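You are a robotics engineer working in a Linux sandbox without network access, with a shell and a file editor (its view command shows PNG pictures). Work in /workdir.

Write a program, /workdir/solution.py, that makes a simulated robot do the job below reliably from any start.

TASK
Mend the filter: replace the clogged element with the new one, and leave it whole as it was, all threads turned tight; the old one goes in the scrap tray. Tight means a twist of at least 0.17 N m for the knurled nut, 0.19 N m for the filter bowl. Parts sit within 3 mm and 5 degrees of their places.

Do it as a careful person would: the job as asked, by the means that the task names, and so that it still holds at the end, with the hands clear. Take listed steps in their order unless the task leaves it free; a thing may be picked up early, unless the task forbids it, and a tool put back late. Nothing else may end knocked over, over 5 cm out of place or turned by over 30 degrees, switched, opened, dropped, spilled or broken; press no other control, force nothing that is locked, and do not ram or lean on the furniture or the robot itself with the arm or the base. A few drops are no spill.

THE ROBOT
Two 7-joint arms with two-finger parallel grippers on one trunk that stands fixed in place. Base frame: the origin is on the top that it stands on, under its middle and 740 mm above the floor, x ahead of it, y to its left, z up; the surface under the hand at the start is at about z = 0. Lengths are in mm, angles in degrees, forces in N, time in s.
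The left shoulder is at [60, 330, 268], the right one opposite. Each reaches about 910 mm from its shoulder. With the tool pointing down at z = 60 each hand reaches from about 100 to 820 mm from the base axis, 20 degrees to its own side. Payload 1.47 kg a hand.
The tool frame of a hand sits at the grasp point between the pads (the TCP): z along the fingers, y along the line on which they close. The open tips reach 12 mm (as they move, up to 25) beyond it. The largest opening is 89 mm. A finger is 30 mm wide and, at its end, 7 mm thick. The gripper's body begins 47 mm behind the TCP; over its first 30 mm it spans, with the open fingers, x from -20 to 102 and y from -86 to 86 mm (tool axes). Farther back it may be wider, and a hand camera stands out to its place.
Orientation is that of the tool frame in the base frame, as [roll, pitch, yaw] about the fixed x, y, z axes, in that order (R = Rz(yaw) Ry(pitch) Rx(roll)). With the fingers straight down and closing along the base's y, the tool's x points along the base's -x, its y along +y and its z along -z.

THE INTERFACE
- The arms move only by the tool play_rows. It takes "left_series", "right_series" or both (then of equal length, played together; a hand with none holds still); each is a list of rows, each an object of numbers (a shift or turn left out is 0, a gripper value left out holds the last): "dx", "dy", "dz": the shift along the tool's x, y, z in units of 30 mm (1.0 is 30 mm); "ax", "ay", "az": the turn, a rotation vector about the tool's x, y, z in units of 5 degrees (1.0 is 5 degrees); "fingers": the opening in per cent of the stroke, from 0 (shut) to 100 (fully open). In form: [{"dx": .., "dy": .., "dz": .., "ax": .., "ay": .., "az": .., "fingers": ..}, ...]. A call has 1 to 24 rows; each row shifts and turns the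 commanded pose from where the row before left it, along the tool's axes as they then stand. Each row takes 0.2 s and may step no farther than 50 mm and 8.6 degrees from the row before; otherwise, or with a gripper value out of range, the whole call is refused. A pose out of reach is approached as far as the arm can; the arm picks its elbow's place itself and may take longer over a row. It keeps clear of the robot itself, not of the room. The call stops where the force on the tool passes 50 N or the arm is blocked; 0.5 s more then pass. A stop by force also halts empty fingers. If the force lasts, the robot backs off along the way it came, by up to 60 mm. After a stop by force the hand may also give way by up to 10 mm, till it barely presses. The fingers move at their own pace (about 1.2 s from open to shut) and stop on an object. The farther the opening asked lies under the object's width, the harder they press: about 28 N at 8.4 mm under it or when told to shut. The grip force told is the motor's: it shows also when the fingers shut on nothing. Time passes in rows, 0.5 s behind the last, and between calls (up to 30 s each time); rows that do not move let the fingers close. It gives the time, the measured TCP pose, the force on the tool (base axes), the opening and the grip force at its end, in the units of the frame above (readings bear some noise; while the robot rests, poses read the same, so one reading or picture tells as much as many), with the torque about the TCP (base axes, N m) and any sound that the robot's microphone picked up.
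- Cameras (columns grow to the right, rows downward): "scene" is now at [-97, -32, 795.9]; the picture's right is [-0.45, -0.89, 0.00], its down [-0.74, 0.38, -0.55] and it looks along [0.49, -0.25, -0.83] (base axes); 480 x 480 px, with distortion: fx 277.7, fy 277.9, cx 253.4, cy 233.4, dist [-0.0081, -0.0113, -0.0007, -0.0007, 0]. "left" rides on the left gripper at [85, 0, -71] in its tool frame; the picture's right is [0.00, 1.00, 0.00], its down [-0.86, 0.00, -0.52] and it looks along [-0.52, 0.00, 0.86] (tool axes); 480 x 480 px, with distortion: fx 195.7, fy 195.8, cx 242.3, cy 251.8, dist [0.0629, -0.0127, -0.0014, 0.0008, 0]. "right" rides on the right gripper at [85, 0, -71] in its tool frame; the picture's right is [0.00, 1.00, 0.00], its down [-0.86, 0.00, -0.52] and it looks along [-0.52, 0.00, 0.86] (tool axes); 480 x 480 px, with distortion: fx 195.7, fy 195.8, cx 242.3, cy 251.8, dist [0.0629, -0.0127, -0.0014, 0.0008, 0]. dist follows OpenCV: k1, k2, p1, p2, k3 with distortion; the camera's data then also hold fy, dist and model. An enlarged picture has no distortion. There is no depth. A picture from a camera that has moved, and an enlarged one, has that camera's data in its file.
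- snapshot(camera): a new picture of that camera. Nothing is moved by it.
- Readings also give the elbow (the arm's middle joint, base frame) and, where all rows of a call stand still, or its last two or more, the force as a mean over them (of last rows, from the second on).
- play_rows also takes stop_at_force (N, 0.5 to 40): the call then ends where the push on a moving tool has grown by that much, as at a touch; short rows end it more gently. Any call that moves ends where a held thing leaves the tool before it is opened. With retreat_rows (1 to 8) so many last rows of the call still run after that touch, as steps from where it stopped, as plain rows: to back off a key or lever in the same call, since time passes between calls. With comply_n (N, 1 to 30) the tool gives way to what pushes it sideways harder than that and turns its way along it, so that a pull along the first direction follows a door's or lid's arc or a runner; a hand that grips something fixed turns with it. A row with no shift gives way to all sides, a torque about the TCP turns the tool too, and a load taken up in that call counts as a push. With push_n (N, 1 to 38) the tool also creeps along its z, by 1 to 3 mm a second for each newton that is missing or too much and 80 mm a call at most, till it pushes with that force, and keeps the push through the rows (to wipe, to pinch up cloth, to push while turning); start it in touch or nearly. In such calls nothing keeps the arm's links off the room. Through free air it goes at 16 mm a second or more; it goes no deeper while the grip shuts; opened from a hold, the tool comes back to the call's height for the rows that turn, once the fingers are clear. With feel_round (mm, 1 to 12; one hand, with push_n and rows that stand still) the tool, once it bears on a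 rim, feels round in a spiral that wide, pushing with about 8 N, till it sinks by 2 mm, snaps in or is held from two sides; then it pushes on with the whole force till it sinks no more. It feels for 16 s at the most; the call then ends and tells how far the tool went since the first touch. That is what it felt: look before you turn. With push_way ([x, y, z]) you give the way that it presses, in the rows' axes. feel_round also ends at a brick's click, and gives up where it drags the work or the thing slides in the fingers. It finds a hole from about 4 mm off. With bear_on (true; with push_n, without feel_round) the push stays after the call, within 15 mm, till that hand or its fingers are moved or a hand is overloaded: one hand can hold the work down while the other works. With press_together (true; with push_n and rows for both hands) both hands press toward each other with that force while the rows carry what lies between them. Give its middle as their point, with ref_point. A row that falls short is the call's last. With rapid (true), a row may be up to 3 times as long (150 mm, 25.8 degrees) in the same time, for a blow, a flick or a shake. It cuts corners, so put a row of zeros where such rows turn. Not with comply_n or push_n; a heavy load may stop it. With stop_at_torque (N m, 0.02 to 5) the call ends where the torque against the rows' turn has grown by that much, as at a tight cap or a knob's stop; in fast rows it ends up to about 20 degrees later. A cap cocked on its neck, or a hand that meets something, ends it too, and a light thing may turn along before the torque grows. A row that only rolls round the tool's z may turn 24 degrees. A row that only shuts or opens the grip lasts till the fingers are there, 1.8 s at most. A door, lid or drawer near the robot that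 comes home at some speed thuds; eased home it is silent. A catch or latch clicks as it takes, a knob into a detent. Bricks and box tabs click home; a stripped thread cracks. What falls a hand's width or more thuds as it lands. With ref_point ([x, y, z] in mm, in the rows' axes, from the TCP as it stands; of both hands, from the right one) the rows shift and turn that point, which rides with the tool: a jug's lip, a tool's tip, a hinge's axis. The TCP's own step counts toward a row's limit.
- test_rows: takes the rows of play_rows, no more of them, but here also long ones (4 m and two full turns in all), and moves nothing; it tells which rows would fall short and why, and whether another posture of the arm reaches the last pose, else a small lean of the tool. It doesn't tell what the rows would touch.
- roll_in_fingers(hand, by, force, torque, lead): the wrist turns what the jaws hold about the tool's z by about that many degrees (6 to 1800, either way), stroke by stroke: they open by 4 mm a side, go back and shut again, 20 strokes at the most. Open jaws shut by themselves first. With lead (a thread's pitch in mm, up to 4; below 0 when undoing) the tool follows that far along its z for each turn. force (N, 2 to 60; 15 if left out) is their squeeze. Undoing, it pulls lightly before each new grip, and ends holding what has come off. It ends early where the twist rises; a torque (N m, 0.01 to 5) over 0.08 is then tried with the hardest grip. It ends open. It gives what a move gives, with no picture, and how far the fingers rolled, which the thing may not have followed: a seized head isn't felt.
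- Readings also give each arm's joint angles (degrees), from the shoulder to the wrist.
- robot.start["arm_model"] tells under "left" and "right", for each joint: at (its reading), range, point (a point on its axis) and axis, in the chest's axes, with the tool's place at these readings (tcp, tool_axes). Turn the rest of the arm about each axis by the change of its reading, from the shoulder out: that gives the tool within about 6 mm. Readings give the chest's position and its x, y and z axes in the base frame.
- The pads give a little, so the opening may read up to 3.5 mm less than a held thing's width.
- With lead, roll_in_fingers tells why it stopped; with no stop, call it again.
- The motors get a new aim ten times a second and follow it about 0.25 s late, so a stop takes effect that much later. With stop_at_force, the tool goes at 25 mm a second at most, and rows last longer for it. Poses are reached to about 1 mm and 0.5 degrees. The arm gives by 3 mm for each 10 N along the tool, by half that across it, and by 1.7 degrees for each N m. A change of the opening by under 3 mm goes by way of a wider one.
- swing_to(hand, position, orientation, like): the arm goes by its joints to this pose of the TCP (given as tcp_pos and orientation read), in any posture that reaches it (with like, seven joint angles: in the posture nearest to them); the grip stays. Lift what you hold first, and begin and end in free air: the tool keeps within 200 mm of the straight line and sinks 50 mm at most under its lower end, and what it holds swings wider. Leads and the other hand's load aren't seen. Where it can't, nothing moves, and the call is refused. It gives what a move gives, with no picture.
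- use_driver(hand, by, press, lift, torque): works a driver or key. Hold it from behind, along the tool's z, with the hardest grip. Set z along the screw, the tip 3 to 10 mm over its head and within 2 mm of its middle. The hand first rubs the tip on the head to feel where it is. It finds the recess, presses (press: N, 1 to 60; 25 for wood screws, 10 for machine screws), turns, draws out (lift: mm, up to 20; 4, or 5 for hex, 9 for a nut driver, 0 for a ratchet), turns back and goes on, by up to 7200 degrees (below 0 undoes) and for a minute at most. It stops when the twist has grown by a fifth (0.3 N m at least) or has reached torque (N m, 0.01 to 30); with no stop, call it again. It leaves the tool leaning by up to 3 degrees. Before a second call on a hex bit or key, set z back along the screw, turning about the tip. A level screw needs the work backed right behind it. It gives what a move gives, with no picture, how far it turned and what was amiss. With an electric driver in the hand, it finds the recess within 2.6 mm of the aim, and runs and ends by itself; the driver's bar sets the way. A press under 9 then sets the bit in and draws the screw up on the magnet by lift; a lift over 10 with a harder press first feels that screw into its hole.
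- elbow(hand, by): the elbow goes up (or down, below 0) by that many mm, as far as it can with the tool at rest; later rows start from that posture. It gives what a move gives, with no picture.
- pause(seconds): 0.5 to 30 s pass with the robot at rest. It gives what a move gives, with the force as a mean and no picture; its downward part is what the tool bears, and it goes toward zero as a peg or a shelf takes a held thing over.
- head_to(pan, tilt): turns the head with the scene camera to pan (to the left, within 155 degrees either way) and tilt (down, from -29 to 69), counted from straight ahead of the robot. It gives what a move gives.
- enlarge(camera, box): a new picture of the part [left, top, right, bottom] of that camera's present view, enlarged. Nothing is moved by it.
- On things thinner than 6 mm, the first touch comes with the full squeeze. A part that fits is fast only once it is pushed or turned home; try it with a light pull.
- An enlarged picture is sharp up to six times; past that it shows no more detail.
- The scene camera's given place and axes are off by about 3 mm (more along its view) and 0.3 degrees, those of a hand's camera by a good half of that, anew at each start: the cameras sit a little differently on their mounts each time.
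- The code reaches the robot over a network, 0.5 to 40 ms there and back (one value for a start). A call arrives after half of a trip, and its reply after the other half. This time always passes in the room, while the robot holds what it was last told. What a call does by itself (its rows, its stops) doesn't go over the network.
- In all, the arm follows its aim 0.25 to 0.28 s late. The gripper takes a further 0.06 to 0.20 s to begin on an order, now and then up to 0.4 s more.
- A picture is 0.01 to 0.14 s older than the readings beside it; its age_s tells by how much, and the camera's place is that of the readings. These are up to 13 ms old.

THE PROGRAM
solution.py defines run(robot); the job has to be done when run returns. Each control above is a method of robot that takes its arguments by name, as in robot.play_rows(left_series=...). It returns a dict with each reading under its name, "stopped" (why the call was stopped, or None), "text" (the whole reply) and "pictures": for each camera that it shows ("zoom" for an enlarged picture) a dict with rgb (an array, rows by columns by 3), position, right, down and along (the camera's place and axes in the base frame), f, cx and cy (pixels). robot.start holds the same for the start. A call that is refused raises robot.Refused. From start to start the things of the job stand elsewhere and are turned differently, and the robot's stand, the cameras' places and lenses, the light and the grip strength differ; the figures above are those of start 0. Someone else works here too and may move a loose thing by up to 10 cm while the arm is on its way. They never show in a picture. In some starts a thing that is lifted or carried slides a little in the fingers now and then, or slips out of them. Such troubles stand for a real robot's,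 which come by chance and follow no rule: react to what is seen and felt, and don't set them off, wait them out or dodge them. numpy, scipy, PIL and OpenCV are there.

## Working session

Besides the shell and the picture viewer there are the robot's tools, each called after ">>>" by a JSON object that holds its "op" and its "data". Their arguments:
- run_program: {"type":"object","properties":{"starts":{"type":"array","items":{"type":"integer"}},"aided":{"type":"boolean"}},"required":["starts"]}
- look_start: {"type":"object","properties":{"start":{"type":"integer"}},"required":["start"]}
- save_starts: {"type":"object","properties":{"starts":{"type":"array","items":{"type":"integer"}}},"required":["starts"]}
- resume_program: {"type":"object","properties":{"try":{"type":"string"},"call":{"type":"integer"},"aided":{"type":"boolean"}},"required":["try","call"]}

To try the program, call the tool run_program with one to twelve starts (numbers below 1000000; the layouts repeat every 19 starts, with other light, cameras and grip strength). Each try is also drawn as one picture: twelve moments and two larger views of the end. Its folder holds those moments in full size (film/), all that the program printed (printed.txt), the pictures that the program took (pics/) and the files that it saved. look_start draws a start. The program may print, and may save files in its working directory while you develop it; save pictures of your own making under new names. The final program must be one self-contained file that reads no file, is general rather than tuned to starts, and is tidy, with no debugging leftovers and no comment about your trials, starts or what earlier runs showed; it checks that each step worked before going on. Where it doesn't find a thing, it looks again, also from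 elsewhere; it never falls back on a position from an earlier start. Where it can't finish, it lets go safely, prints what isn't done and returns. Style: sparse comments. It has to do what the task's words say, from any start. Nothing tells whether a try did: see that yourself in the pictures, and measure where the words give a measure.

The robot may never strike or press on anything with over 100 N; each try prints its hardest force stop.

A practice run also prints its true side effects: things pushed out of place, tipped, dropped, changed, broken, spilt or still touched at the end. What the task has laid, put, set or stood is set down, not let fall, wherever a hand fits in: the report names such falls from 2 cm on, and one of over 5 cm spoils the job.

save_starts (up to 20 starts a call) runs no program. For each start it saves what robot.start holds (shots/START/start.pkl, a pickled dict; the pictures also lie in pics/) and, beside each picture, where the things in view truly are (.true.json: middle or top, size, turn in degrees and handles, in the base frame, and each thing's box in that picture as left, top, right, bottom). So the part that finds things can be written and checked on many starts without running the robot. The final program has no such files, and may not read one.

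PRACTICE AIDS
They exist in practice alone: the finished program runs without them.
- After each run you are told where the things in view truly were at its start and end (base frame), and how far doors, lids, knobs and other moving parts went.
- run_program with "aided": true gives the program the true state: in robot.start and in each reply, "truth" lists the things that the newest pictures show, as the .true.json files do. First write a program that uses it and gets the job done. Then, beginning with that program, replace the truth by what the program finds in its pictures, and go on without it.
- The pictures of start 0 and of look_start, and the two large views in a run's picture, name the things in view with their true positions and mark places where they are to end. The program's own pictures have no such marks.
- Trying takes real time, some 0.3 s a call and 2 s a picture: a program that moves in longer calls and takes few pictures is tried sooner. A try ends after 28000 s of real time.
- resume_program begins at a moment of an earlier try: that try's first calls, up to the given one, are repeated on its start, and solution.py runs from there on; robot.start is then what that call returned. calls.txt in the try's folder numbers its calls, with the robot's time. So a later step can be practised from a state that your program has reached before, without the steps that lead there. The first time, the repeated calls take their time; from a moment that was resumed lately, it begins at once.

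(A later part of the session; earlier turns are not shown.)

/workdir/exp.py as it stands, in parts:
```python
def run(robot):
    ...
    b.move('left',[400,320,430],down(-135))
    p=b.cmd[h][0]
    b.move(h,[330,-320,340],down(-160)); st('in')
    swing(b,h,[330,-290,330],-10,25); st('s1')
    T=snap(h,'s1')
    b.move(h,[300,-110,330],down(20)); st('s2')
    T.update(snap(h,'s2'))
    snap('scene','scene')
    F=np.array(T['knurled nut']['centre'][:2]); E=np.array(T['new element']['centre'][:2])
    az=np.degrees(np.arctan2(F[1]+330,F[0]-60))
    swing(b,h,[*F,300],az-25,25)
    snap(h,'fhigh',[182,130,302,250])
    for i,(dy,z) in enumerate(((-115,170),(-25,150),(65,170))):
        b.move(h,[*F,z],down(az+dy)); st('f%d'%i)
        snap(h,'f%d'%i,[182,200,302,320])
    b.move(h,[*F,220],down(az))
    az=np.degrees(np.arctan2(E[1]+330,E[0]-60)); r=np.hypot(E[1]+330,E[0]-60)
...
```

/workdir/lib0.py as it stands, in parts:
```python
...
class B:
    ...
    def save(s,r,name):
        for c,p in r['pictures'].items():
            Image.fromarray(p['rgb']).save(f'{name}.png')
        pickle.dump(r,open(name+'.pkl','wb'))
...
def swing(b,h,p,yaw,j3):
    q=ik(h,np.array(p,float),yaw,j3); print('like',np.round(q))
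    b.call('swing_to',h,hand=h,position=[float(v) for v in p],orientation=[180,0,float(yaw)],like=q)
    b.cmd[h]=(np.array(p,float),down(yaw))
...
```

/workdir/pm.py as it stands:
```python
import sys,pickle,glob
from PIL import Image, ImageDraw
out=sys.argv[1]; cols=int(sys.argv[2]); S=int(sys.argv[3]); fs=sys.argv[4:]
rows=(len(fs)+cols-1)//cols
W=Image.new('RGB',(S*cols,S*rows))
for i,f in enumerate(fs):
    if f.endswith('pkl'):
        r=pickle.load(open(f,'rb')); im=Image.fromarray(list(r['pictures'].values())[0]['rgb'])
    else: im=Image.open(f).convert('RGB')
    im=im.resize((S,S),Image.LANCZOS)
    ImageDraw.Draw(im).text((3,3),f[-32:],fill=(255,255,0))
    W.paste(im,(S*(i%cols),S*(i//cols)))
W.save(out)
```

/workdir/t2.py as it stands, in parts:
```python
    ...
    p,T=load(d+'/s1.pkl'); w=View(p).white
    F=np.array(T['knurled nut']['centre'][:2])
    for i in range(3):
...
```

View /workdir/pics/m.png

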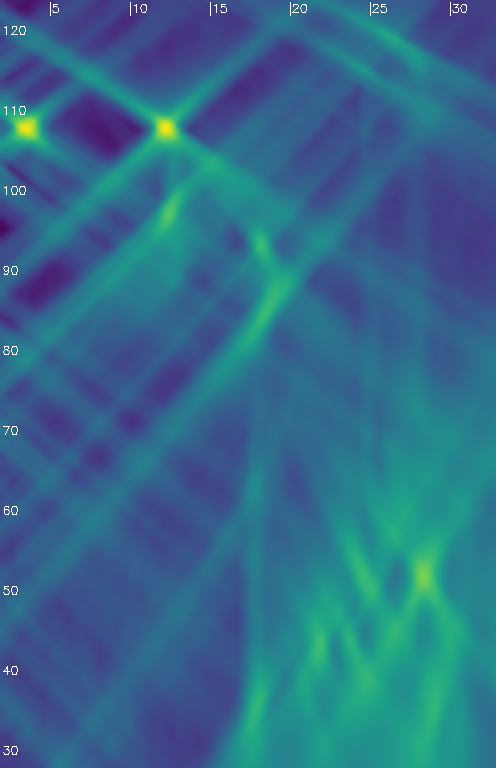

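```bash
cd /workdir && python pm.py pics/m.png 5 320 $(for s in 2 4 5 7 9 14 15 18; do echo runs/013_start$s/s1.pkl runs/013_start$s/s2.pkl; done) runs/012_start1/s?.pkl runs/012_start16/s?.pkl
```

```text
(no output)
```

View /workdir/pics/m.png

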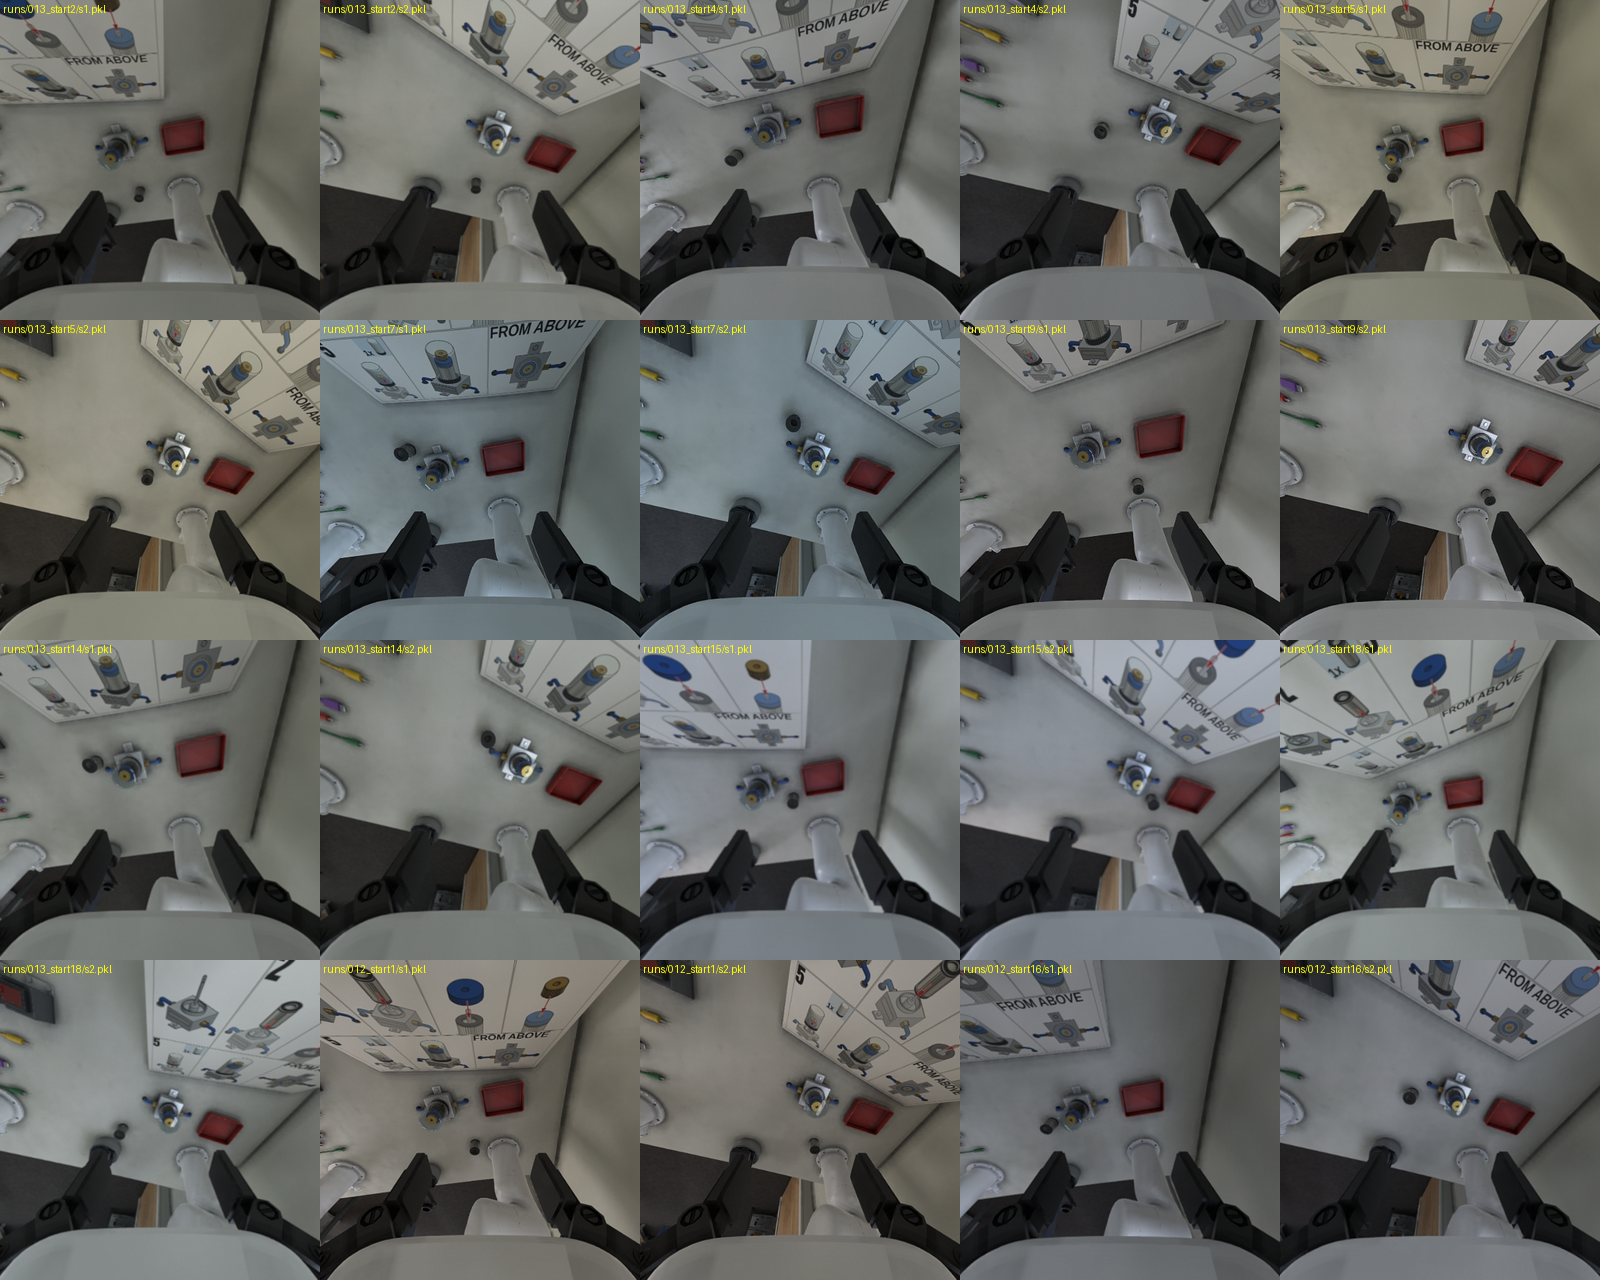

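```bash
cd /workdir && cat > src/a_vision.py <<'E'
"""Replace the element of the filter, with the right arm and the camera on its hand."""
import re
from collections import namedtuple

import cv2
import numpy as np
from scipy import ndimage
from scipy.optimize import least_squares
from scipy.spatial.transform import Rotation

X, Y, UP = np.eye(3)
LEVEL = np.array([X, Y])

# seat: height of the part's foot in the whole filter; bite: how far the finger tips reach below its top;
# circles: radius, height and facing (1 up, -1 down, 0 seen from both sides) of its round edges.
Kind = namedtuple("Kind", "name radius height colour seat bite circles")
BOWL = Kind("filter bowl", 28.0, 86.0, "dark", 34.0, 38.0,
            ((29.0, 1.0, -1), (24.5, 1.0, -1), (28.5, 18.0, 0), (24.5, 18.0, 1), (26.5, 85.0, 0)))
NUT = Kind("knurled nut", 12.4, 15.0, "brass", 93.0, 12.0, ((12.4, 4.0, -1), (12.25, 14.7, 1), (3.5, 14.7, 1)))
DISC = Kind("blue end disc", 18.5, 9.0, "blue", 84.0, 7.5,
            ((18.5, 0.7, -1), (4.0, 0.0, -1), (18.25, 9.0, 1), (4.0, 9.0, 1)))
OLD = Kind("clogged element", 18.0, 50.0, "dark", 34.0, 24.0,
           ((18.0, 0.0, -1), (10.0, 0.0, -1), (18.0, 50.0, 1), (10.0, 50.0, 1)))
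NEW = OLD._replace(name="new element")
TRAY_SIZE, TRAY_HEIGHT, TRAY_FLOOR = (120.0, 90.0), 30.0, 4.0
BLOCK_HEIGHT, ROD_TOP = 34.0, 104.0
FINGER_ROW = 282

Pose = namedtuple("Pose", "foot axis")


def unit(v):
    return v / np.linalg.norm(v, axis=-1, keepdims=True)


def heading(degrees):
    return np.array([np.cos(np.radians(degrees)), np.sin(np.radians(degrees)), 0.0])


def bearing(v):
    return np.degrees(np.arctan2(v[1], v[0]))


def angle_between(a, b):
    return np.degrees(np.arccos(np.clip(a @ b, -1, 1)))


def at(xy, z):
    return np.array([xy[0], xy[1], z], float)


def apart(a, b):
    return np.linalg.norm(np.asarray(a)[..., :2] - np.asarray(b)[..., :2], axis=-1)


def middle(kind, pose):
    return pose.foot + kind.height / 2 * pose.axis


def ring(radius, count=12):
    return radius * np.array([heading(a) for a in np.arange(count) * 360 / count])


def lattice(span, step):
    ticks = np.arange(-span, span + 0.01, step)
    return np.stack(np.meshgrid(ticks, ticks), -1).reshape(-1, 2)


def sample(image, uv):
    flat = np.nan_to_num(uv, nan=-9.0).reshape(-1, 2)
    return ndimage.map_coordinates(image, flat.T[::-1], order=1).reshape(uv.shape[:-1])


def ramp(value, low, high):
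    return np.clip((value - low) / (high - low), 0, 1)


class Camera:
    """A camera's lens and place; mount corrects the place, in mm along the camera's axes."""

    def __init__(self, picture, mount=np.zeros(3)):
        self.focal = np.array([picture["f"], picture.get("fy", picture["f"])])
        self.centre = np.array([picture["cx"], picture["cy"]])
        self.dist = np.asarray(picture.get("dist", np.zeros(5)), float)
        self.axes = np.array([picture[k] for k in ("right", "down", "along")], float)
        self.eye = np.asarray(picture["position"], float) + mount @ self.axes
        self.size = picture["rgb"].shape[0]

    def project(self, points):
        local = (points - self.eye) @ self.axes.T
        depth = np.where(local[..., 2] > 10, local[..., 2], np.nan)
        x, y = local[..., 0] / depth, local[..., 1] / depth
        k1, k2, p1, p2, k3 = self.dist
        r2 = x * x + y * y
        gain = np.where(r2 < 3.5, 1 + r2 * (k1 + r2 * (k2 + r2 * k3)), np.nan)
        return self.centre + self.focal * np.stack([x * gain + 2 * p1 * x * y + p2 * (r2 + 2 * x * x),
                                                    y * gain + p1 * (r2 + 2 * y * y) + 2 * p2 * x * y], -1)

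    def on_level(self, uv, z):
        """The points at height z that these pixels show."""
        flat = ((np.asarray(uv, float) - self.centre) / self.focal).reshape(-1, 1, 2)
        rays = np.c_[cv2.undistortPoints(flat, np.eye(3), self.dist)[:, 0], np.ones(len(flat))] @ self.axes
        return self.eye + rays * (z - self.eye[2]) / np.minimum(rays[:, 2:], -1e-3)

    def scale(self, point):
        """Pixels for each mm at that point."""
        return self.focal[0] / max((point - self.eye) @ self.axes[2], 10)

    def contour(self, points, tangents):
        uv = self.project(points)
        along = unit(self.project(points + 0.1 * tangents) - uv + 1e-9)
        return uv, np.nan_to_num(along[..., ::-1] * [1, -1])


class View(Camera):
    """A picture with the colour and edge maps that the finders use."""

    def __init__(self, picture, white=None, mount=np.zeros(3)):
        super().__init__(picture, mount)
        rgb = cv2.GaussianBlur(picture["rgb"].astype(np.float32), (0, 0), 0.8) + 4
        self.white = np.median(rgb[:FINGER_ROW].reshape(-1, 3), axis=0) if white is None else white
        rgb = (rgb / self.white).astype(np.float32)
        rgb /= np.percentile(rgb[:FINGER_ROW].mean(2), 70)
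        self.light = rgb.mean(2)
        red, green, blue = np.log(rgb).transpose(2, 0, 1)
        tint = np.maximum(abs(red - green), abs(blue - green))
        self.colour = {
            "blue": ramp(blue - red, 0.25, 0.6) * ramp(green - red, 0.0, 0.15),
            "brass": ramp(green - blue, 0.15, 0.4) * ramp(red - green, -0.1, 0.0) * ramp(red - green, 0.7, 0.5),
            "red": ramp(red - green, 0.45, 0.7),
            "dark": ramp(self.light, 0.68, 0.48) * ramp(tint, 0.45, 0.3),
        }
        soft = cv2.GaussianBlur(np.sqrt(rgb), (0, 0), 0.7)
        gx, gy = (cv2.Sobel(soft, cv2.CV_32F, i, 1 - i) / 8 for i in (1, 0))
        self.xx, self.xy, self.yy = (gx * gx).mean(2), (gx * gy).mean(2), (gy * gy).mean(2)
        self.slope = np.sqrt(self.xx + self.yy)
        self.grain = max(float(np.percentile(self.slope, 35)), 0.001)
        total = self.xx + self.yy + (2.5 * self.grain + 0.002) ** 2
        self.cos2, self.sin2 = (self.xx - self.yy) / total, 2 * self.xy / total

    def read(self, colour, points):
        return sample(self.colour[colour], self.project(points))

    def agreement(self, uv, normals):
        """How well the picture's edges run along a contour, from -1 to 1 for each point."""
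        nx, ny = normals[..., 0], normals[..., 1]
        return sample(self.cos2, uv) * (nx * nx - ny * ny) + sample(self.sin2, uv) * 2 * nx * ny

    def nearest_edges(self, uv, normals, reach):
        steps = np.arange(-reach, reach + 0.01, 0.25)
        line = uv[:, None] + steps[:, None] * normals[:, None]
        nx, ny = normals.T[:, :, None]
        across = np.sqrt(abs(sample(self.xx, line) * nx * nx + 2 * sample(self.xy, line) * nx * ny
                             + sample(self.yy, line) * ny * ny))
        best = np.argmax(across * (1 - 0.3 * (steps / reach) ** 2), axis=1)
        found = line[np.arange(len(uv)), best]
        weight = np.clip(self.agreement(found, normals), 0, 1) ** 2
        weight[(best == 0) | (best == len(steps) - 1) | np.isnan(found).any(1)] = 0
        return np.nan_to_num(found), weight

    def blobs(self, colour, least=6):
        """The pixels of each patch of that colour ahead of the fingers."""
        labels, count = ndimage.label(self.colour[colour][:FINGER_ROW] > 0.5)
        patches = (np.argwhere(labels == i + 1)[:, ::-1] for i in range(count))
        return [patch for patch in patches if len(patch) >= least]


def sideways(pose, eye):
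    """Unit vectors across the axis: toward the eye, and to its side."""
    to_eye = eye - pose.foot
    toward = unit(to_eye - (to_eye @ pose.axis) * pose.axis + 1e-6)
    return toward, np.cross(pose.axis, toward)


def outline(kind, pose, eye):
    """Points and tangents of the part's edges, and which of them the eye sees."""
    toward, side = sideways(pose, eye)
    level, distance = (eye - pose.foot) @ pose.axis, (eye - pose.foot) @ toward
    graze = np.arccos(np.clip(kind.radius / max(distance, 1e-6), 0, 0.98))
    points, tangents, shown = [], [], []
    for radius, height, facing in kind.circles:
        count = 40 if radius > 5 else 16
        a = ((np.arange(count) + 0.5) / count * 2 - 1)[:, None] * np.pi
        points.append(pose.foot + height * pose.axis + radius * (np.cos(a) * toward + np.sin(a) * side))
        tangents.append(np.cos(a) * side - np.sin(a) * toward)
        shown.append((abs(a[:, 0]) < graze) & (radius > kind.radius - 1) | (facing * (level - height) >= 0))
    count = int(np.clip(kind.height / 5, 2, 10))
    heights = np.linspace(0.3, 0.85, count)[:, None] * kind.height
    for a in (-graze, graze):
        points.append(pose.foot + heights * pose.axis + kind.radius * (np.cos(a) * toward + np.sin(a) * side))
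        tangents.append(np.tile(pose.axis, (count, 1)))
        shown.append(np.full(count, distance > kind.radius))
    return np.vstack(points), np.vstack(tangents), np.concatenate(shown)


def hidden_by(kind, pose, eye, points):
    way = points[:, None] + np.arange(1, 40, 2)[:, None] * unit(eye - points)[:, None] - pose.foot
    level = way @ pose.axis
    off = np.linalg.norm(way - level[..., None] * pose.axis, axis=-1)
    return ((level > 0) & (level < kind.height) & (off < kind.radius + 0.5)).any(1)


def stack_outline(xy, eye):
    """The edges of the nut and the disc in their seats."""
    nut = Pose(at(xy, NUT.seat), UP)
    a, b = outline(NUT, nut, eye), outline(DISC, Pose(at(xy, DISC.seat), UP), eye)
    return np.vstack([a[0], b[0]]), np.vstack([a[1], b[1]]), np.r_[a[2], b[2] & ~hidden_by(NUT, nut, eye, b[0])]


def edge_scores(view, edges, shifts=np.zeros((1, 3))):
    """How well the edges lie on those of the picture, for each shift."""
    points, tangents, shown = edges
    normals = view.contour(points[shown], tangents[shown])[1]
    return view.agreement(view.project(points[shown] + shifts[:, None]), normals).mean(1)


def fit_edges(view, model, start, spread, reaches=(1.6, 0.9, 0.6)):
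    """The values near start for which the edges model(values) fit the picture, and their score."""
    values = start = np.asarray(start, float)
    for reach in reaches:
        points, tangents, shown = model(values)
        uv, normals = view.contour(points, tangents)
        scale = view.scale(points.mean(0))
        found, weight = view.nearest_edges(uv, normals, max(reach * scale, 1.5))
        weight = np.sqrt(weight) * shown / max(0.15 * scale, 0.5)

        def misfit(v):
            off = ((view.project(model(v)[0]) - found) * normals).sum(1)
            return np.r_[np.nan_to_num(off) * weight, (v - start) / spread]

        values = least_squares(misfit, values, loss="cauchy", x_scale=spread, max_nfev=15).x
    return values, float(edge_scores(view, model(values))[0])


def fit_part(view, kind, pose, ways, span, pivot=None, swing=(0,)):
    """Fit a part that may be shifted along two ways and, with a pivot, swung about it through its middle."""
    centre = middle(kind, pose)

    def posed(values):
        axis = pose.axis if pivot is None else Rotation.from_rotvec(values[2] * pivot, degrees=True).apply(pose.axis)
        return Pose(centre + values[:2] @ ways - kind.height / 2 * axis, axis)

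    steps = lattice(span, max(0.5, 1.3 / view.scale(centre)))
    scores = np.array([edge_scores(view, outline(kind, posed(np.array([0, 0, a])), view.eye), steps @ ways)
                       for a in swing])
    turn, step = np.unravel_index(np.argmax(scores), scores.shape)
    values, score = fit_edges(view, lambda v: outline(kind, posed(v), view.eye),
                              [*steps[step], swing[turn]], np.array([3.0, 3.0, 4.0]))
    return posed(values), score


def fit_stack(view, xy, span):
    steps = lattice(span, max(0.5, 1.3 / view.scale(at(xy, NUT.seat))))
    best = np.argmax(edge_scores(view, stack_outline(xy, view.eye), steps @ LEVEL))
    return fit_edges(view, lambda v: stack_outline(v, view.eye), xy[:2] + steps[best], np.array([3.0, 3.0]))


def coloured_points(kind, pose, eye):
    """Points at which the eye sees the part's own colour."""
    toward, side = sideways(pose, eye)
    level = (eye - pose.foot) @ pose.axis
    circle = ring(1)[:, :2] @ np.array([toward, side])
    front = circle[[-2, -1, 0, 1, 2]]
    if kind is BOWL:
        return pose.foot + np.vstack([27 * circle + 12 * pose.axis, 28 * front + 8 * pose.axis])
    if 0 < level < kind.height:
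        return pose.foot + np.vstack([kind.radius * front + h * pose.axis for h in (2.5, kind.height - 2.5)])
    return pose.foot + 0.76 * kind.radius * circle + (kind.height if level > 0 else 0) * pose.axis


def resting_poses(kind, centre, floor, tumbled):
    """The ways in which a part can rest on a floor, with its middle over centre."""
    if not tumbled:
        return [Pose(at(centre, floor), UP)]
    round_ = 360 if kind in (BOWL, NUT) else 180
    lying = [Pose(at(centre, floor + kind.radius) - kind.height / 2 * heading(a), heading(a))
             for a in range(0, round_, 12)]
    return lying + [Pose(at(centre, floor + kind.height), -UP)] * (kind in (BOWL, NUT))


def guess_part(view, kind, floor_at, tumbled):
    """Rough poses of the part in a wide picture, with their scores, the likeliest first."""
    guesses = []
    for patch in view.blobs(kind.colour):
        centre = view.on_level(patch.mean(0), min(kind.height / 2, 25))[0]
        area = len(patch) / (view.scale(centre) * 2 * kind.radius) ** 2
        if not 0.12 < area < 5 or floor_at(centre) is None:
            continue
        steps = lattice(4 + min(kind.height, 60) * 0.6, max(1.5, 1.5 / view.scale(centre))) @ LEVEL
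        found = []
        for pose in resting_poses(kind, centre, floor_at(centre), tumbled):
            colour = view.read(kind.colour, coloured_points(kind, pose, view.eye) + steps[:, None]).mean(1)
            likely = np.argsort(-colour)[:150]
            edges = edge_scores(view, outline(kind, pose, view.eye), steps[likely])
            scores = edges * np.minimum(2 * colour[likely], 1)
            found.append((scores.max(), Pose(pose.foot + steps[likely[np.argmax(scores)]], pose.axis)))
        guesses.append(max(found, key=lambda guess: guess[0]))
    return sorted(guesses, key=lambda guess: -guess[0])


def guess_filter(views):
    """Places where the views show brass over blue over dark at the filter's heights, the likeliest first."""
    places = lattice(400, 3) @ LEVEL + [300, -200, 0]
    places = places[places[:, 0] > 50]
    score = np.zeros(len(places))
    for view in views:
        brass, blue, dark = (view.read(colour, places[:, None] + ring(radius) + z * UP).mean(1) for
                             colour, radius, z in (("brass", 9, 106), ("blue", 17, 89), ("dark", 27, 46)))
        score += np.cbrt((brass + 0.05) * (blue + 0.02) * (dark + 0.05))
    guesses = []
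    for _ in range(3):
        guesses.append(places[np.argmax(score), :2])
        score[apart(places, guesses[-1]) < 40] = 0
    return guesses


def find_tray(view):
    """The middle of the red tray, if the whole of it shows."""
    for patch in sorted(view.blobs("red", 100), key=len, reverse=True):
        rim = view.on_level(cv2.convexHull(patch.astype(np.int32))[:, 0], TRAY_HEIGHT)
        centre, sides, _ = cv2.minAreaRect(rim[:, :2].astype(np.float32))
        if np.allclose(sorted(sides, reverse=True), TRAY_SIZE, atol=22):
            return np.array(centre)
    return None


class Bench:
    """A map of the bare bench. What lies beyond it is taken to rise from its edge."""
    STEP, CORNER, SHAPE = 4.0, np.array([-100.0, -800.0]), (320, 230)

    def __init__(self, views, inside):
        rows, columns = np.indices(self.SHAPE)
        self.points = np.dstack([columns * self.STEP + self.CORNER[0], rows * self.STEP + self.CORNER[1], 0 * rows])
        bare = np.zeros(self.SHAPE, bool)
        for view in views:
            plain = (view.slope < 2.5 * view.grain + 0.005) & (view.light > 0.5)
            plain[FINGER_ROW:] = False
            plain = sample(plain.astype(float), view.project(self.points)) > 0.5
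            labels = ndimage.label(self.depth(plain) > 18)[0]
            near = np.bincount(labels[apart(self.points, inside) < 200], minlength=2)
            near[0] = 0
            bare |= self.depth(near[labels] < 0.3 * near.max()) <= 18
        self.room = self.depth(bare)
        self.beyond = self.depth(self.depth(self.depth(~bare) <= 90) <= 90)

    def depth(self, mask):
        return ndimage.distance_transform_edt(np.pad(mask, 1, mode="edge"))[1:-1, 1:-1] * self.STEP

    def read(self, image, points):
        cells = (np.asarray(points)[..., :2] - self.CORNER) / self.STEP
        return sample(image, np.clip(cells, 0, np.array(self.SHAPE[::-1]) - 1))
E
cat > t1.py <<'E'
import sys,pickle,glob,time
exec(open('src/a_vision.py').read())
from PIL import Image
np.set_printoptions(precision=2,suppress=True,linewidth=170)
def load(f):
    r=pickle.load(open(f,'rb')); return list(r['pictures'].values())[0],{t['name']:t for t in r.get('truth',[]) if 'centre' in t}
def draw(p,v,edges,k=1,im=None,col=(255,0,0)):
    im=cv2.resize(p['rgb'],None,fx=k,fy=k,interpolation=cv2.INTER_CUBIC) if im is None else im
    for u in v.project(edges[0][edges[2]]):
        if np.isfinite(u).all(): cv2.circle(im,tuple(np.round((u+.5)*k*4-2).astype(int).tolist()),4,col,-1,cv2.LINE_AA,2)
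    return im
def sheet(ims,cols,name='pics/m.png'):
    while len(ims)%cols: ims.append(ims[0]*0)
    Image.fromarray(np.vstack([np.hstack(ims[i:i+cols]) for i in range(0,len(ims),cols)])).save(name)
E
cat > t3.py <<'E'
exec(open('t1.py').read())
ims=[]
for d in sorted(glob.glob('runs/01[23]_*')):
    p1,T=load(d+'/s1.pkl'); p2,T2=load(d+'/s2.pkl'); T.update(T2)
    v1=View(p1); v2=View(p2,v1.white)
    F=np.array(T['knurled nut']['centre'][:2]); E=np.array(T['new element']['centre'][:2]); R=np.array(T['scrap tray']['centre'][:2])
    t=time.time()
    g=guess_filter([v1,v2]); b=Bench([v1,v2],g[0])
    tr=[find_tray(v) for v in (v1,v2)]
    fl=lambda c: None if b.read(b.beyond,c)>40 or apart(c,F)<45 else 0.
    pe,_=load(d+'/e.pkl'); ve=View(pe,v1.white)
    gs=[guess_part(v,NEW,fl,False) for v in (v1,v2,ve)]
    print(d[-7:],(g[0]-F).round(),[None if x is None else (x-R).round().tolist() for x in tr],[[(round(float(s),2),round(float(apart(p.foot,E)))) for s,p in x[:2]] for x in gs],round(time.time()-t,1))
    im=np.dstack([np.clip(b.beyond*3,0,255),np.clip(b.room*3+60*(b.room>0),0,255),0*b.room]).astype(np.uint8)
    L=T['leaflet']; a=heading(L['yaw']); n=heading(L['yaw']+90); c=np.array(L['centre'])-n*96
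    px=lambda p: tuple(((np.array(p)[:2]-b.CORNER)/4).astype(int).tolist())
    cv2.line(im,px(c-210*a),px(c+210*a),(255,255,255)); cv2.circle(im,px(F),9,(0,0,255),-1); cv2.circle(im,px(E),4,(255,255,255),-1); cv2.line(im,px([0,F[1]-380]),px([600,F[1]-380]),(255,255,255))
    ims.append(np.ascontiguousarray(im.transpose(1,0,2)[::-1,::-1]))
sheet(ims,4)
E
python t3.py
```

```text
Traceback (most recent call last):
  File "/workdir/t3.py", line 8, in <module>
    g=guess_filter([v1,v2]); b=Bench([v1,v2],g[0])
                               ~~~~~^^^^^^^^^^^^^^
  File "<string>", line 342, in __init__
IndexError: index 14 is out of bounds for axis 0 with size 14
```

View /workdir/pics/m.png

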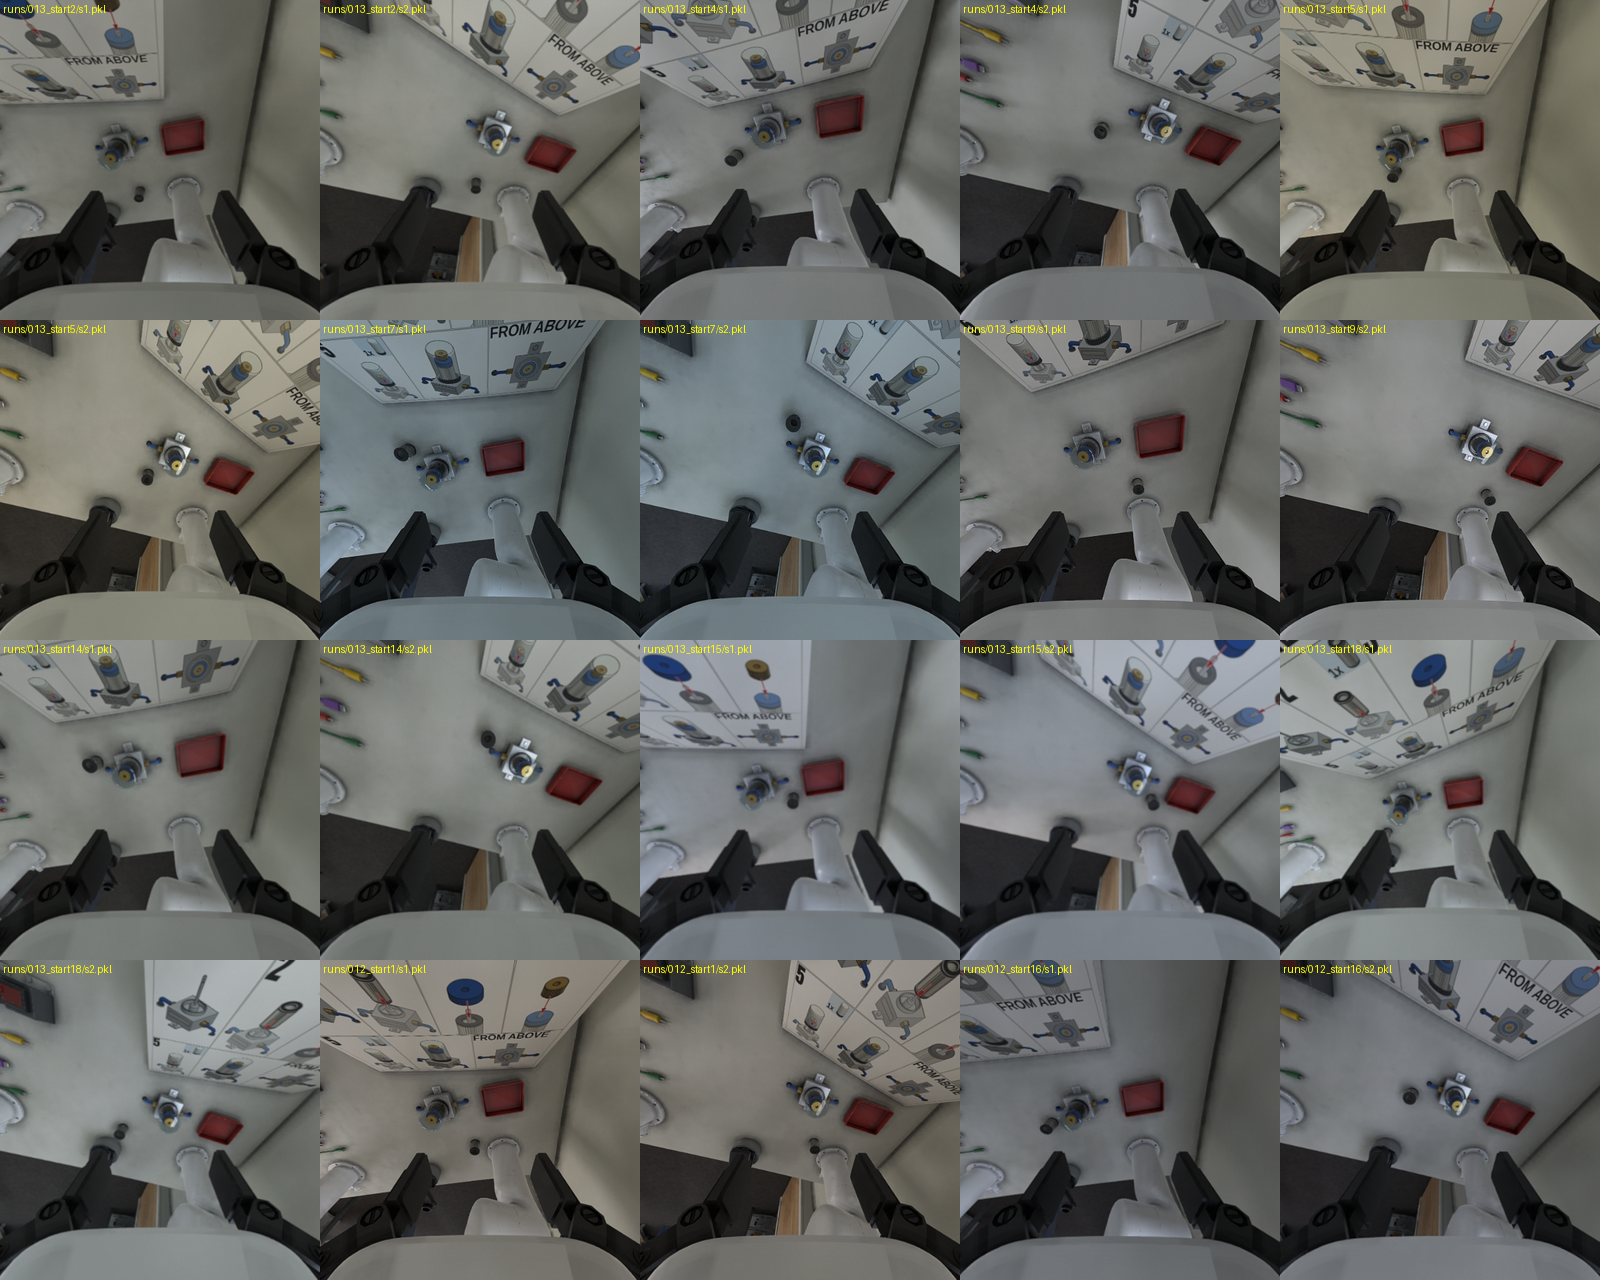

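```bash
cd /workdir && sed -i 's/minlength=2)/minlength=labels.max() + 1)/' src/a_vision.py && rm pics/m.png && python t3.py
```

```text
_start1 [-1.  2.] [[1.0, 2.0], [-1.0, 9.0]] [[(0.86, 4), (0.58, 180)], [(0.72, 1), (0.37, 499)], [(0.75, 2), (0.18, 184)]] 1.9
start11 [-1.  0.] [[3.0, 1.0], [1.0, 7.0]] [[(0.75, 3), (0.3, 152)], [(0.79, 2), (0.37, 349)], [(0.77, 1), (0.24, 158)]] 1.6
start16 [-1.  2.] [[3.0, 1.0], [1.0, 7.0]] [[(0.78, 2), (0.52, 90)], [(0.75, 2), (0.4, 235)], [(0.88, 2), (0.27, 235)]] 1.5
_start0 [0. 1.] [[2.0, 3.0], [0.0, 9.0]] [[(0.79, 1), (0.66, 171)], [(0.89, 2), (0.3, 164)], [(0.8, 3), (0.47, 133)]] 1.7
start12 [0. 2.] [[2.0, 5.0], [0.0, 15.0]] [[(0.8, 6), (0.37, 322)], [(0.78, 7), (0.34, 173)], [(0.83, 2), (0.45, 282)]] 1.7
start14 [3. 1.] [[4.0, 0.0], [4.0, 10.0]] [[(0.81, 4), (0.47, 85)], [(0.86, 5), (0.35, 198)], [(0.79, 3), (0.32, 196)]] 1.6
start15 [ 2. -1.] [[4.0, -0.0], [2.0, 9.0]] [[(0.81, 0), (0.55, 121)], [(0.77, 1), (0.31, 151)], [(0.72, 1), (0.37, 324)]] 1.4
start18 [1. 2.] [[5.0, 3.0], [4.0, 12.0]] [[(0.32, 163), (0.26, 329)], [(0.4, 7), (0.28, 284)], [(0.76, 2), (0.07, 247)]] 1.6
_start2 [5. 2.] [[7.0, 1.0], [5.0, 9.0]] [[(0.79, 3), (0.59, 181)], [(0.77, 2), (0.37, 377)], [(0.66, 4), (0.26, 217)]] 1.8
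_start3 [3. 1.] [[4.0, 1.0], [1.0, 10.0]] [[(0.79, 4), (0.69, 134)], [(0.87, 2), (0.37, 324)], [(0.89, 2), (0.22, 131)]] 1.5
_start4 [0. 4.] [[3.0, 4.0], [2.0, 16.0]] [[(0.76, 4), (0.65, 133)], [(0.7, 4), (0.25, 147)], [(0.68, 4), (0.23, 93)]] 1.7
_start5 [2. 2.] [[3.0, 2.0], [1.0, 11.0]] [[(0.53, 76), (0.39, 289)], [(0.87, 3), (0.37, 287)], [(0.86, 2), (0.25, 195)]] 1.4
_start7 [2. 2.] [[4.0, 2.0], [2.0, 8.0]] [[(0.73, 3), (0.52, 96)], [(0.86, 3), (0.36, 233)], [(0.59, 2), (0.32, 122)]] 1.5
_start8 [ 3. -1.] [[3.0, -3.0], [4.0, 5.0]] [[(0.8, 3), (0.78, 4)], [(0.9, 4), (0.88, 4)], [(0.74, 3), (0.36, 144)]] 1.6
_start9 [3. 1.] [[3.0, 2.0], [1.0, 10.0]] [[(0.79, 2), (0.64, 194)], [(0.78, 2), (0.33, 346)], [(0.76, 3), (0.41, 193)]] 1.7
```

View /workdir/pics/m.png

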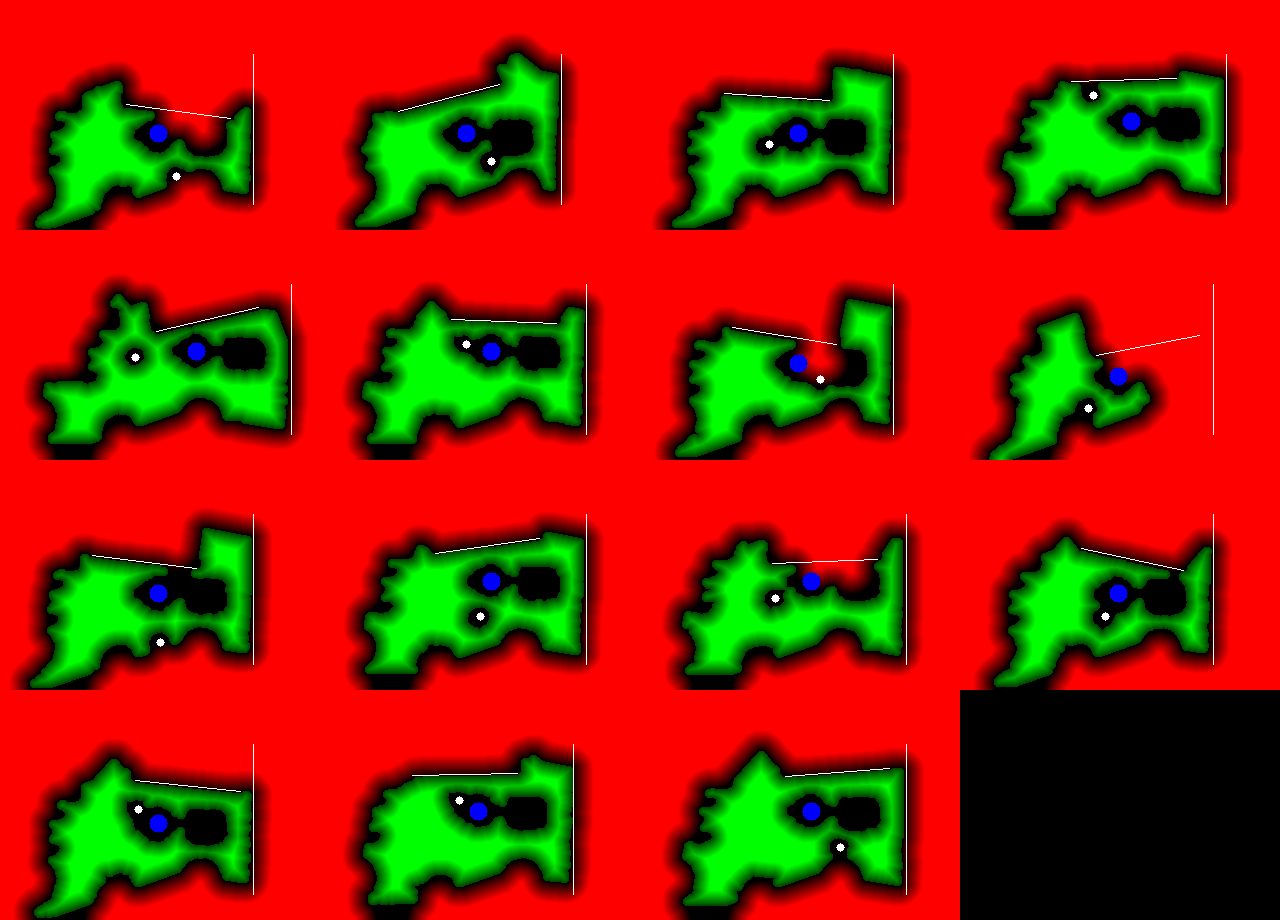

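```bash
cd /workdir && sed -n '/^def run/,$p' runs/010_start0/solution.py | head -70; grep -v "^$" runs/010_start0/printed.txt | cut -c1-200 | tail -22; ls runs | tail -8; python - <<'E'
import pickle
r=pickle.load(open('runs/013_start0/f1.pkl','rb')); print(r.keys()); print({k:v for k,v in r['pictures']['zoom'].items() if k!='rgb'})
d=pickle.load(open('shots/0/start.pkl','rb')); print(d.keys())
E
```

```text
def run(robot):
    b=B(robot); h='right'
    F=np.array([335,-205.])
    b.verbose=False
    def pick(xy,z,f,yaw):
        b.move(h,[*b.cmd[h][0][:2],175])
        b.move(h,[*xy,175],down(yaw),fing=f)
        b.move(h,[*xy,z+30]); b.move(h,[*xy,z],step=10)
        b.grip(h,0)
        b.move(h,[*xy,200],step=25)
        b.move(h,[*F,200],down(100))
    def put(z0,z1):
        b.move(h,[*F,z0]); b.verbose=True
        b.move(h,[*F,z1],step=4,stop_at_force=6); b.verbose=False
    pick([438,-54],48,80,130)
    put(160,78)
    b.grip(h,70); b.snap(h,'el_in')
    pick([229,-61],25.7,70,20)
    put(135,105)
    b.grip(h,70); b.snap(h,'disc_in')
    pick([240,-151],27,55,20)
    put(135,115)
    b.snap(h,'nut_on')
    z=b.r['right_tcp_pos'][2]
    for i in range(25):
        b.move(h,[*F,z-1.2])
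        b.verbose=True
        r=roll(b,h,150,step=15,stop_at_torque=0.12)
        b.verbose=False
        z=r['right_tcp_pos'][2]
        if r['stopped']: break
        b.move(h,[*F,z])
        b.grip(h,42)
        roll(b,h,-150)
        b.grip(h,0)
    b.snap(h,'seated')
    b.verbose=True
    for i in range(5): roll(b,h,4)
    b.snap(h,'tight')
34 play_ 334.6 -204.4 125.7 / -179.8 -0.1 -50.0 F 1.0 1.8 0.6 T 0.04 -0.02 -0.01 o 23.8 27.9 | 
40 play_ 335.2 -205.3 125.7 / -180.0 0.1 -50.1 F 0.0 0.1 3.4 T 0.05 0.07 0.01 o 24.1 28.0 | 
46 play_ 334.6 -204.5 125.0 / 180.0 -0.1 -50.0 F 0.4 1.1 -0.2 T 0.01 0.04 0.03 o 24.0 27.6 | 
52 play_ 334.9 -205.1 124.9 / -179.8 -0.1 -50.4 F 3.3 -1.4 0.3 T 0.03 -0.01 0.02 o 24.1 27.8 | 
58 play_ 334.9 -205.2 125.0 / -179.8 -0.1 -50.4 F 2.4 -2.2 1.9 T -0.09 -0.11 0.01 o 24.0 28.2 | 
64 play_ 334.7 -204.9 124.6 / -179.9 -0.2 -49.9 F 0.1 1.1 0.9 T 0.0 -0.01 -0.04 o 24.0 27.8 | 
70 play_ 335.0 -205.0 124.2 / 180.0 -0.1 -50.0 F 0.1 -1.7 4.1 T 0.0 -0.02 -0.02 o 23.9 28.0 | 
76 play_ 335.1 -205.0 124.3 / -179.9 0.0 -49.9 F 0.2 1.0 3.9 T -0.03 0.0 -0.02 o 23.8 28.1 | 
82 play_ 334.9 -205.4 123.8 / -179.7 -0.2 -50.2 F 3.4 -1.6 1.5 T -0.01 0.05 0.02 o 24.0 28.2 | 
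88 play_ 335.1 -205.2 123.9 / -179.8 -0.2 -50.3 F 2.1 -0.4 2.5 T -0.04 0.0 0.02 o 24.0 27.6 | 
94 play_ 334.8 -204.8 124.0 / -179.9 0.0 -50.1 F -0.2 -0.7 3.3 T 0.04 -0.01 -0.03 o 24.3 27.1 | 
100 play_ 334.8 -205.2 124.4 / -180.0 -0.1 -50.1 F -1.7 -1.6 6.0 T 0.01 -0.01 0.03 o 24.3 27.2 | 
106 play_ 335.0 -205.2 124.1 / -179.9 -0.3 -50.3 F 2.3 -2.0 2.9 T -0.04 0.06 0.03 o 23.9 28.0 | 
112 play_ 335.1 -205.2 123.9 / -179.9 -0.2 -50.3 F 1.4 -1.8 3.0 T -0.03 0.02 0.01 o 24.1 28.0 | 
118 play_ 334.9 -205.1 123.9 / -180.0 -0.3 -14.3 F 0.1 0.9 0.5 T -0.04 -0.04 -0.1 o 24.1 28.3 | stopped in row 9 (right hand): the torque grew by the amount asked; th
119 pic seated [('new', [335.0, -205.0, 59.0], 147.0, 0), ('blu', [335.0, -205.0, 88.0], -3.0, 0), ('knu', [335.0, -205.0, 100.0], -59.0, 0), ('fil', [300.0, -79.0, 43.0], -50.0, 0), ('clo', [326.0, -
120 play_ 334.9 -205.1 123.9 / 180.0 -0.3 -17.9 F 0.4 0.4 -0.8 T 0.0 0.03 0.17 o 24.1 28.8 | 
121 play_ 334.9 -205.0 123.9 / -180.0 -0.3 -21.8 F 0.4 -0.5 -0.2 T -0.01 0.0 0.24 o 24.1 27.8 | 
122 play_ 334.8 -205.0 123.9 / -180.0 -0.3 -25.6 F -0.5 -0.7 0.5 T -0.01 0.01 0.27 o 24.1 27.9 | 
123 play_ 334.8 -205.0 123.9 / -180.0 -0.3 -29.8 F -0.2 -0.1 -0.2 T 0.01 -0.06 0.25 o 24.4 28.0 | 
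124 play_ 334.8 -205.0 123.9 / -180.0 -0.3 -33.6 F -0.7 -0.9 0.1 T -0.03 0.01 0.32 o 24.4 28.3 | 
125 pic tight [('new', [335.0, -205.0, 59.0], 147.0, 0), ('blu', [335.0, -205.0, 88.0], -3.0, 0), ('knu', [335.0, -205.0, 100.0], -75.0, 0), ('fil', [300.0, -79.0, 43.0], -50.0, 0), ('clo', [326.0, -3
013_start18
013_start2
013_start3
013_start4
013_start5
013_start7
013_start8
013_start9
dict_keys(['stopped', 'text', '4.02 times; it has an f, cx and cy of its own', 'truth', 'pictures', 'pose'])
{'position': array([ 420.5, -204.9,  219.9]), 'right': array([-0.0127, -0.9999,  0.0029]), 'down': array([-0.855 ,  0.0124,  0.5185]), 'along': array([-0.5184,  0.0042, -0.8551]), 'f': 787.5, 'cx': 241.3, 'cy': 207.2, 'age_s': 0.081}
dict_keys(['stopped', 'text', 'time_s', 'left_tcp_pos', 'left_orientation', 'left_contact_force', 'left_wrist_torque', 'left_opening', 'left_finger_force', 'left_joint angles', 'left_elbow', 'right_tcp_pos', 'right_orientation', 'right_contact_force', 'right_wrist_torque', 'right_opening', 'right_finger_force', 'right_joint angles', 'right_elbow', 'chest position', 'chest axes', 'head pan, tilt', 'pictures', 'arm_model'])
```

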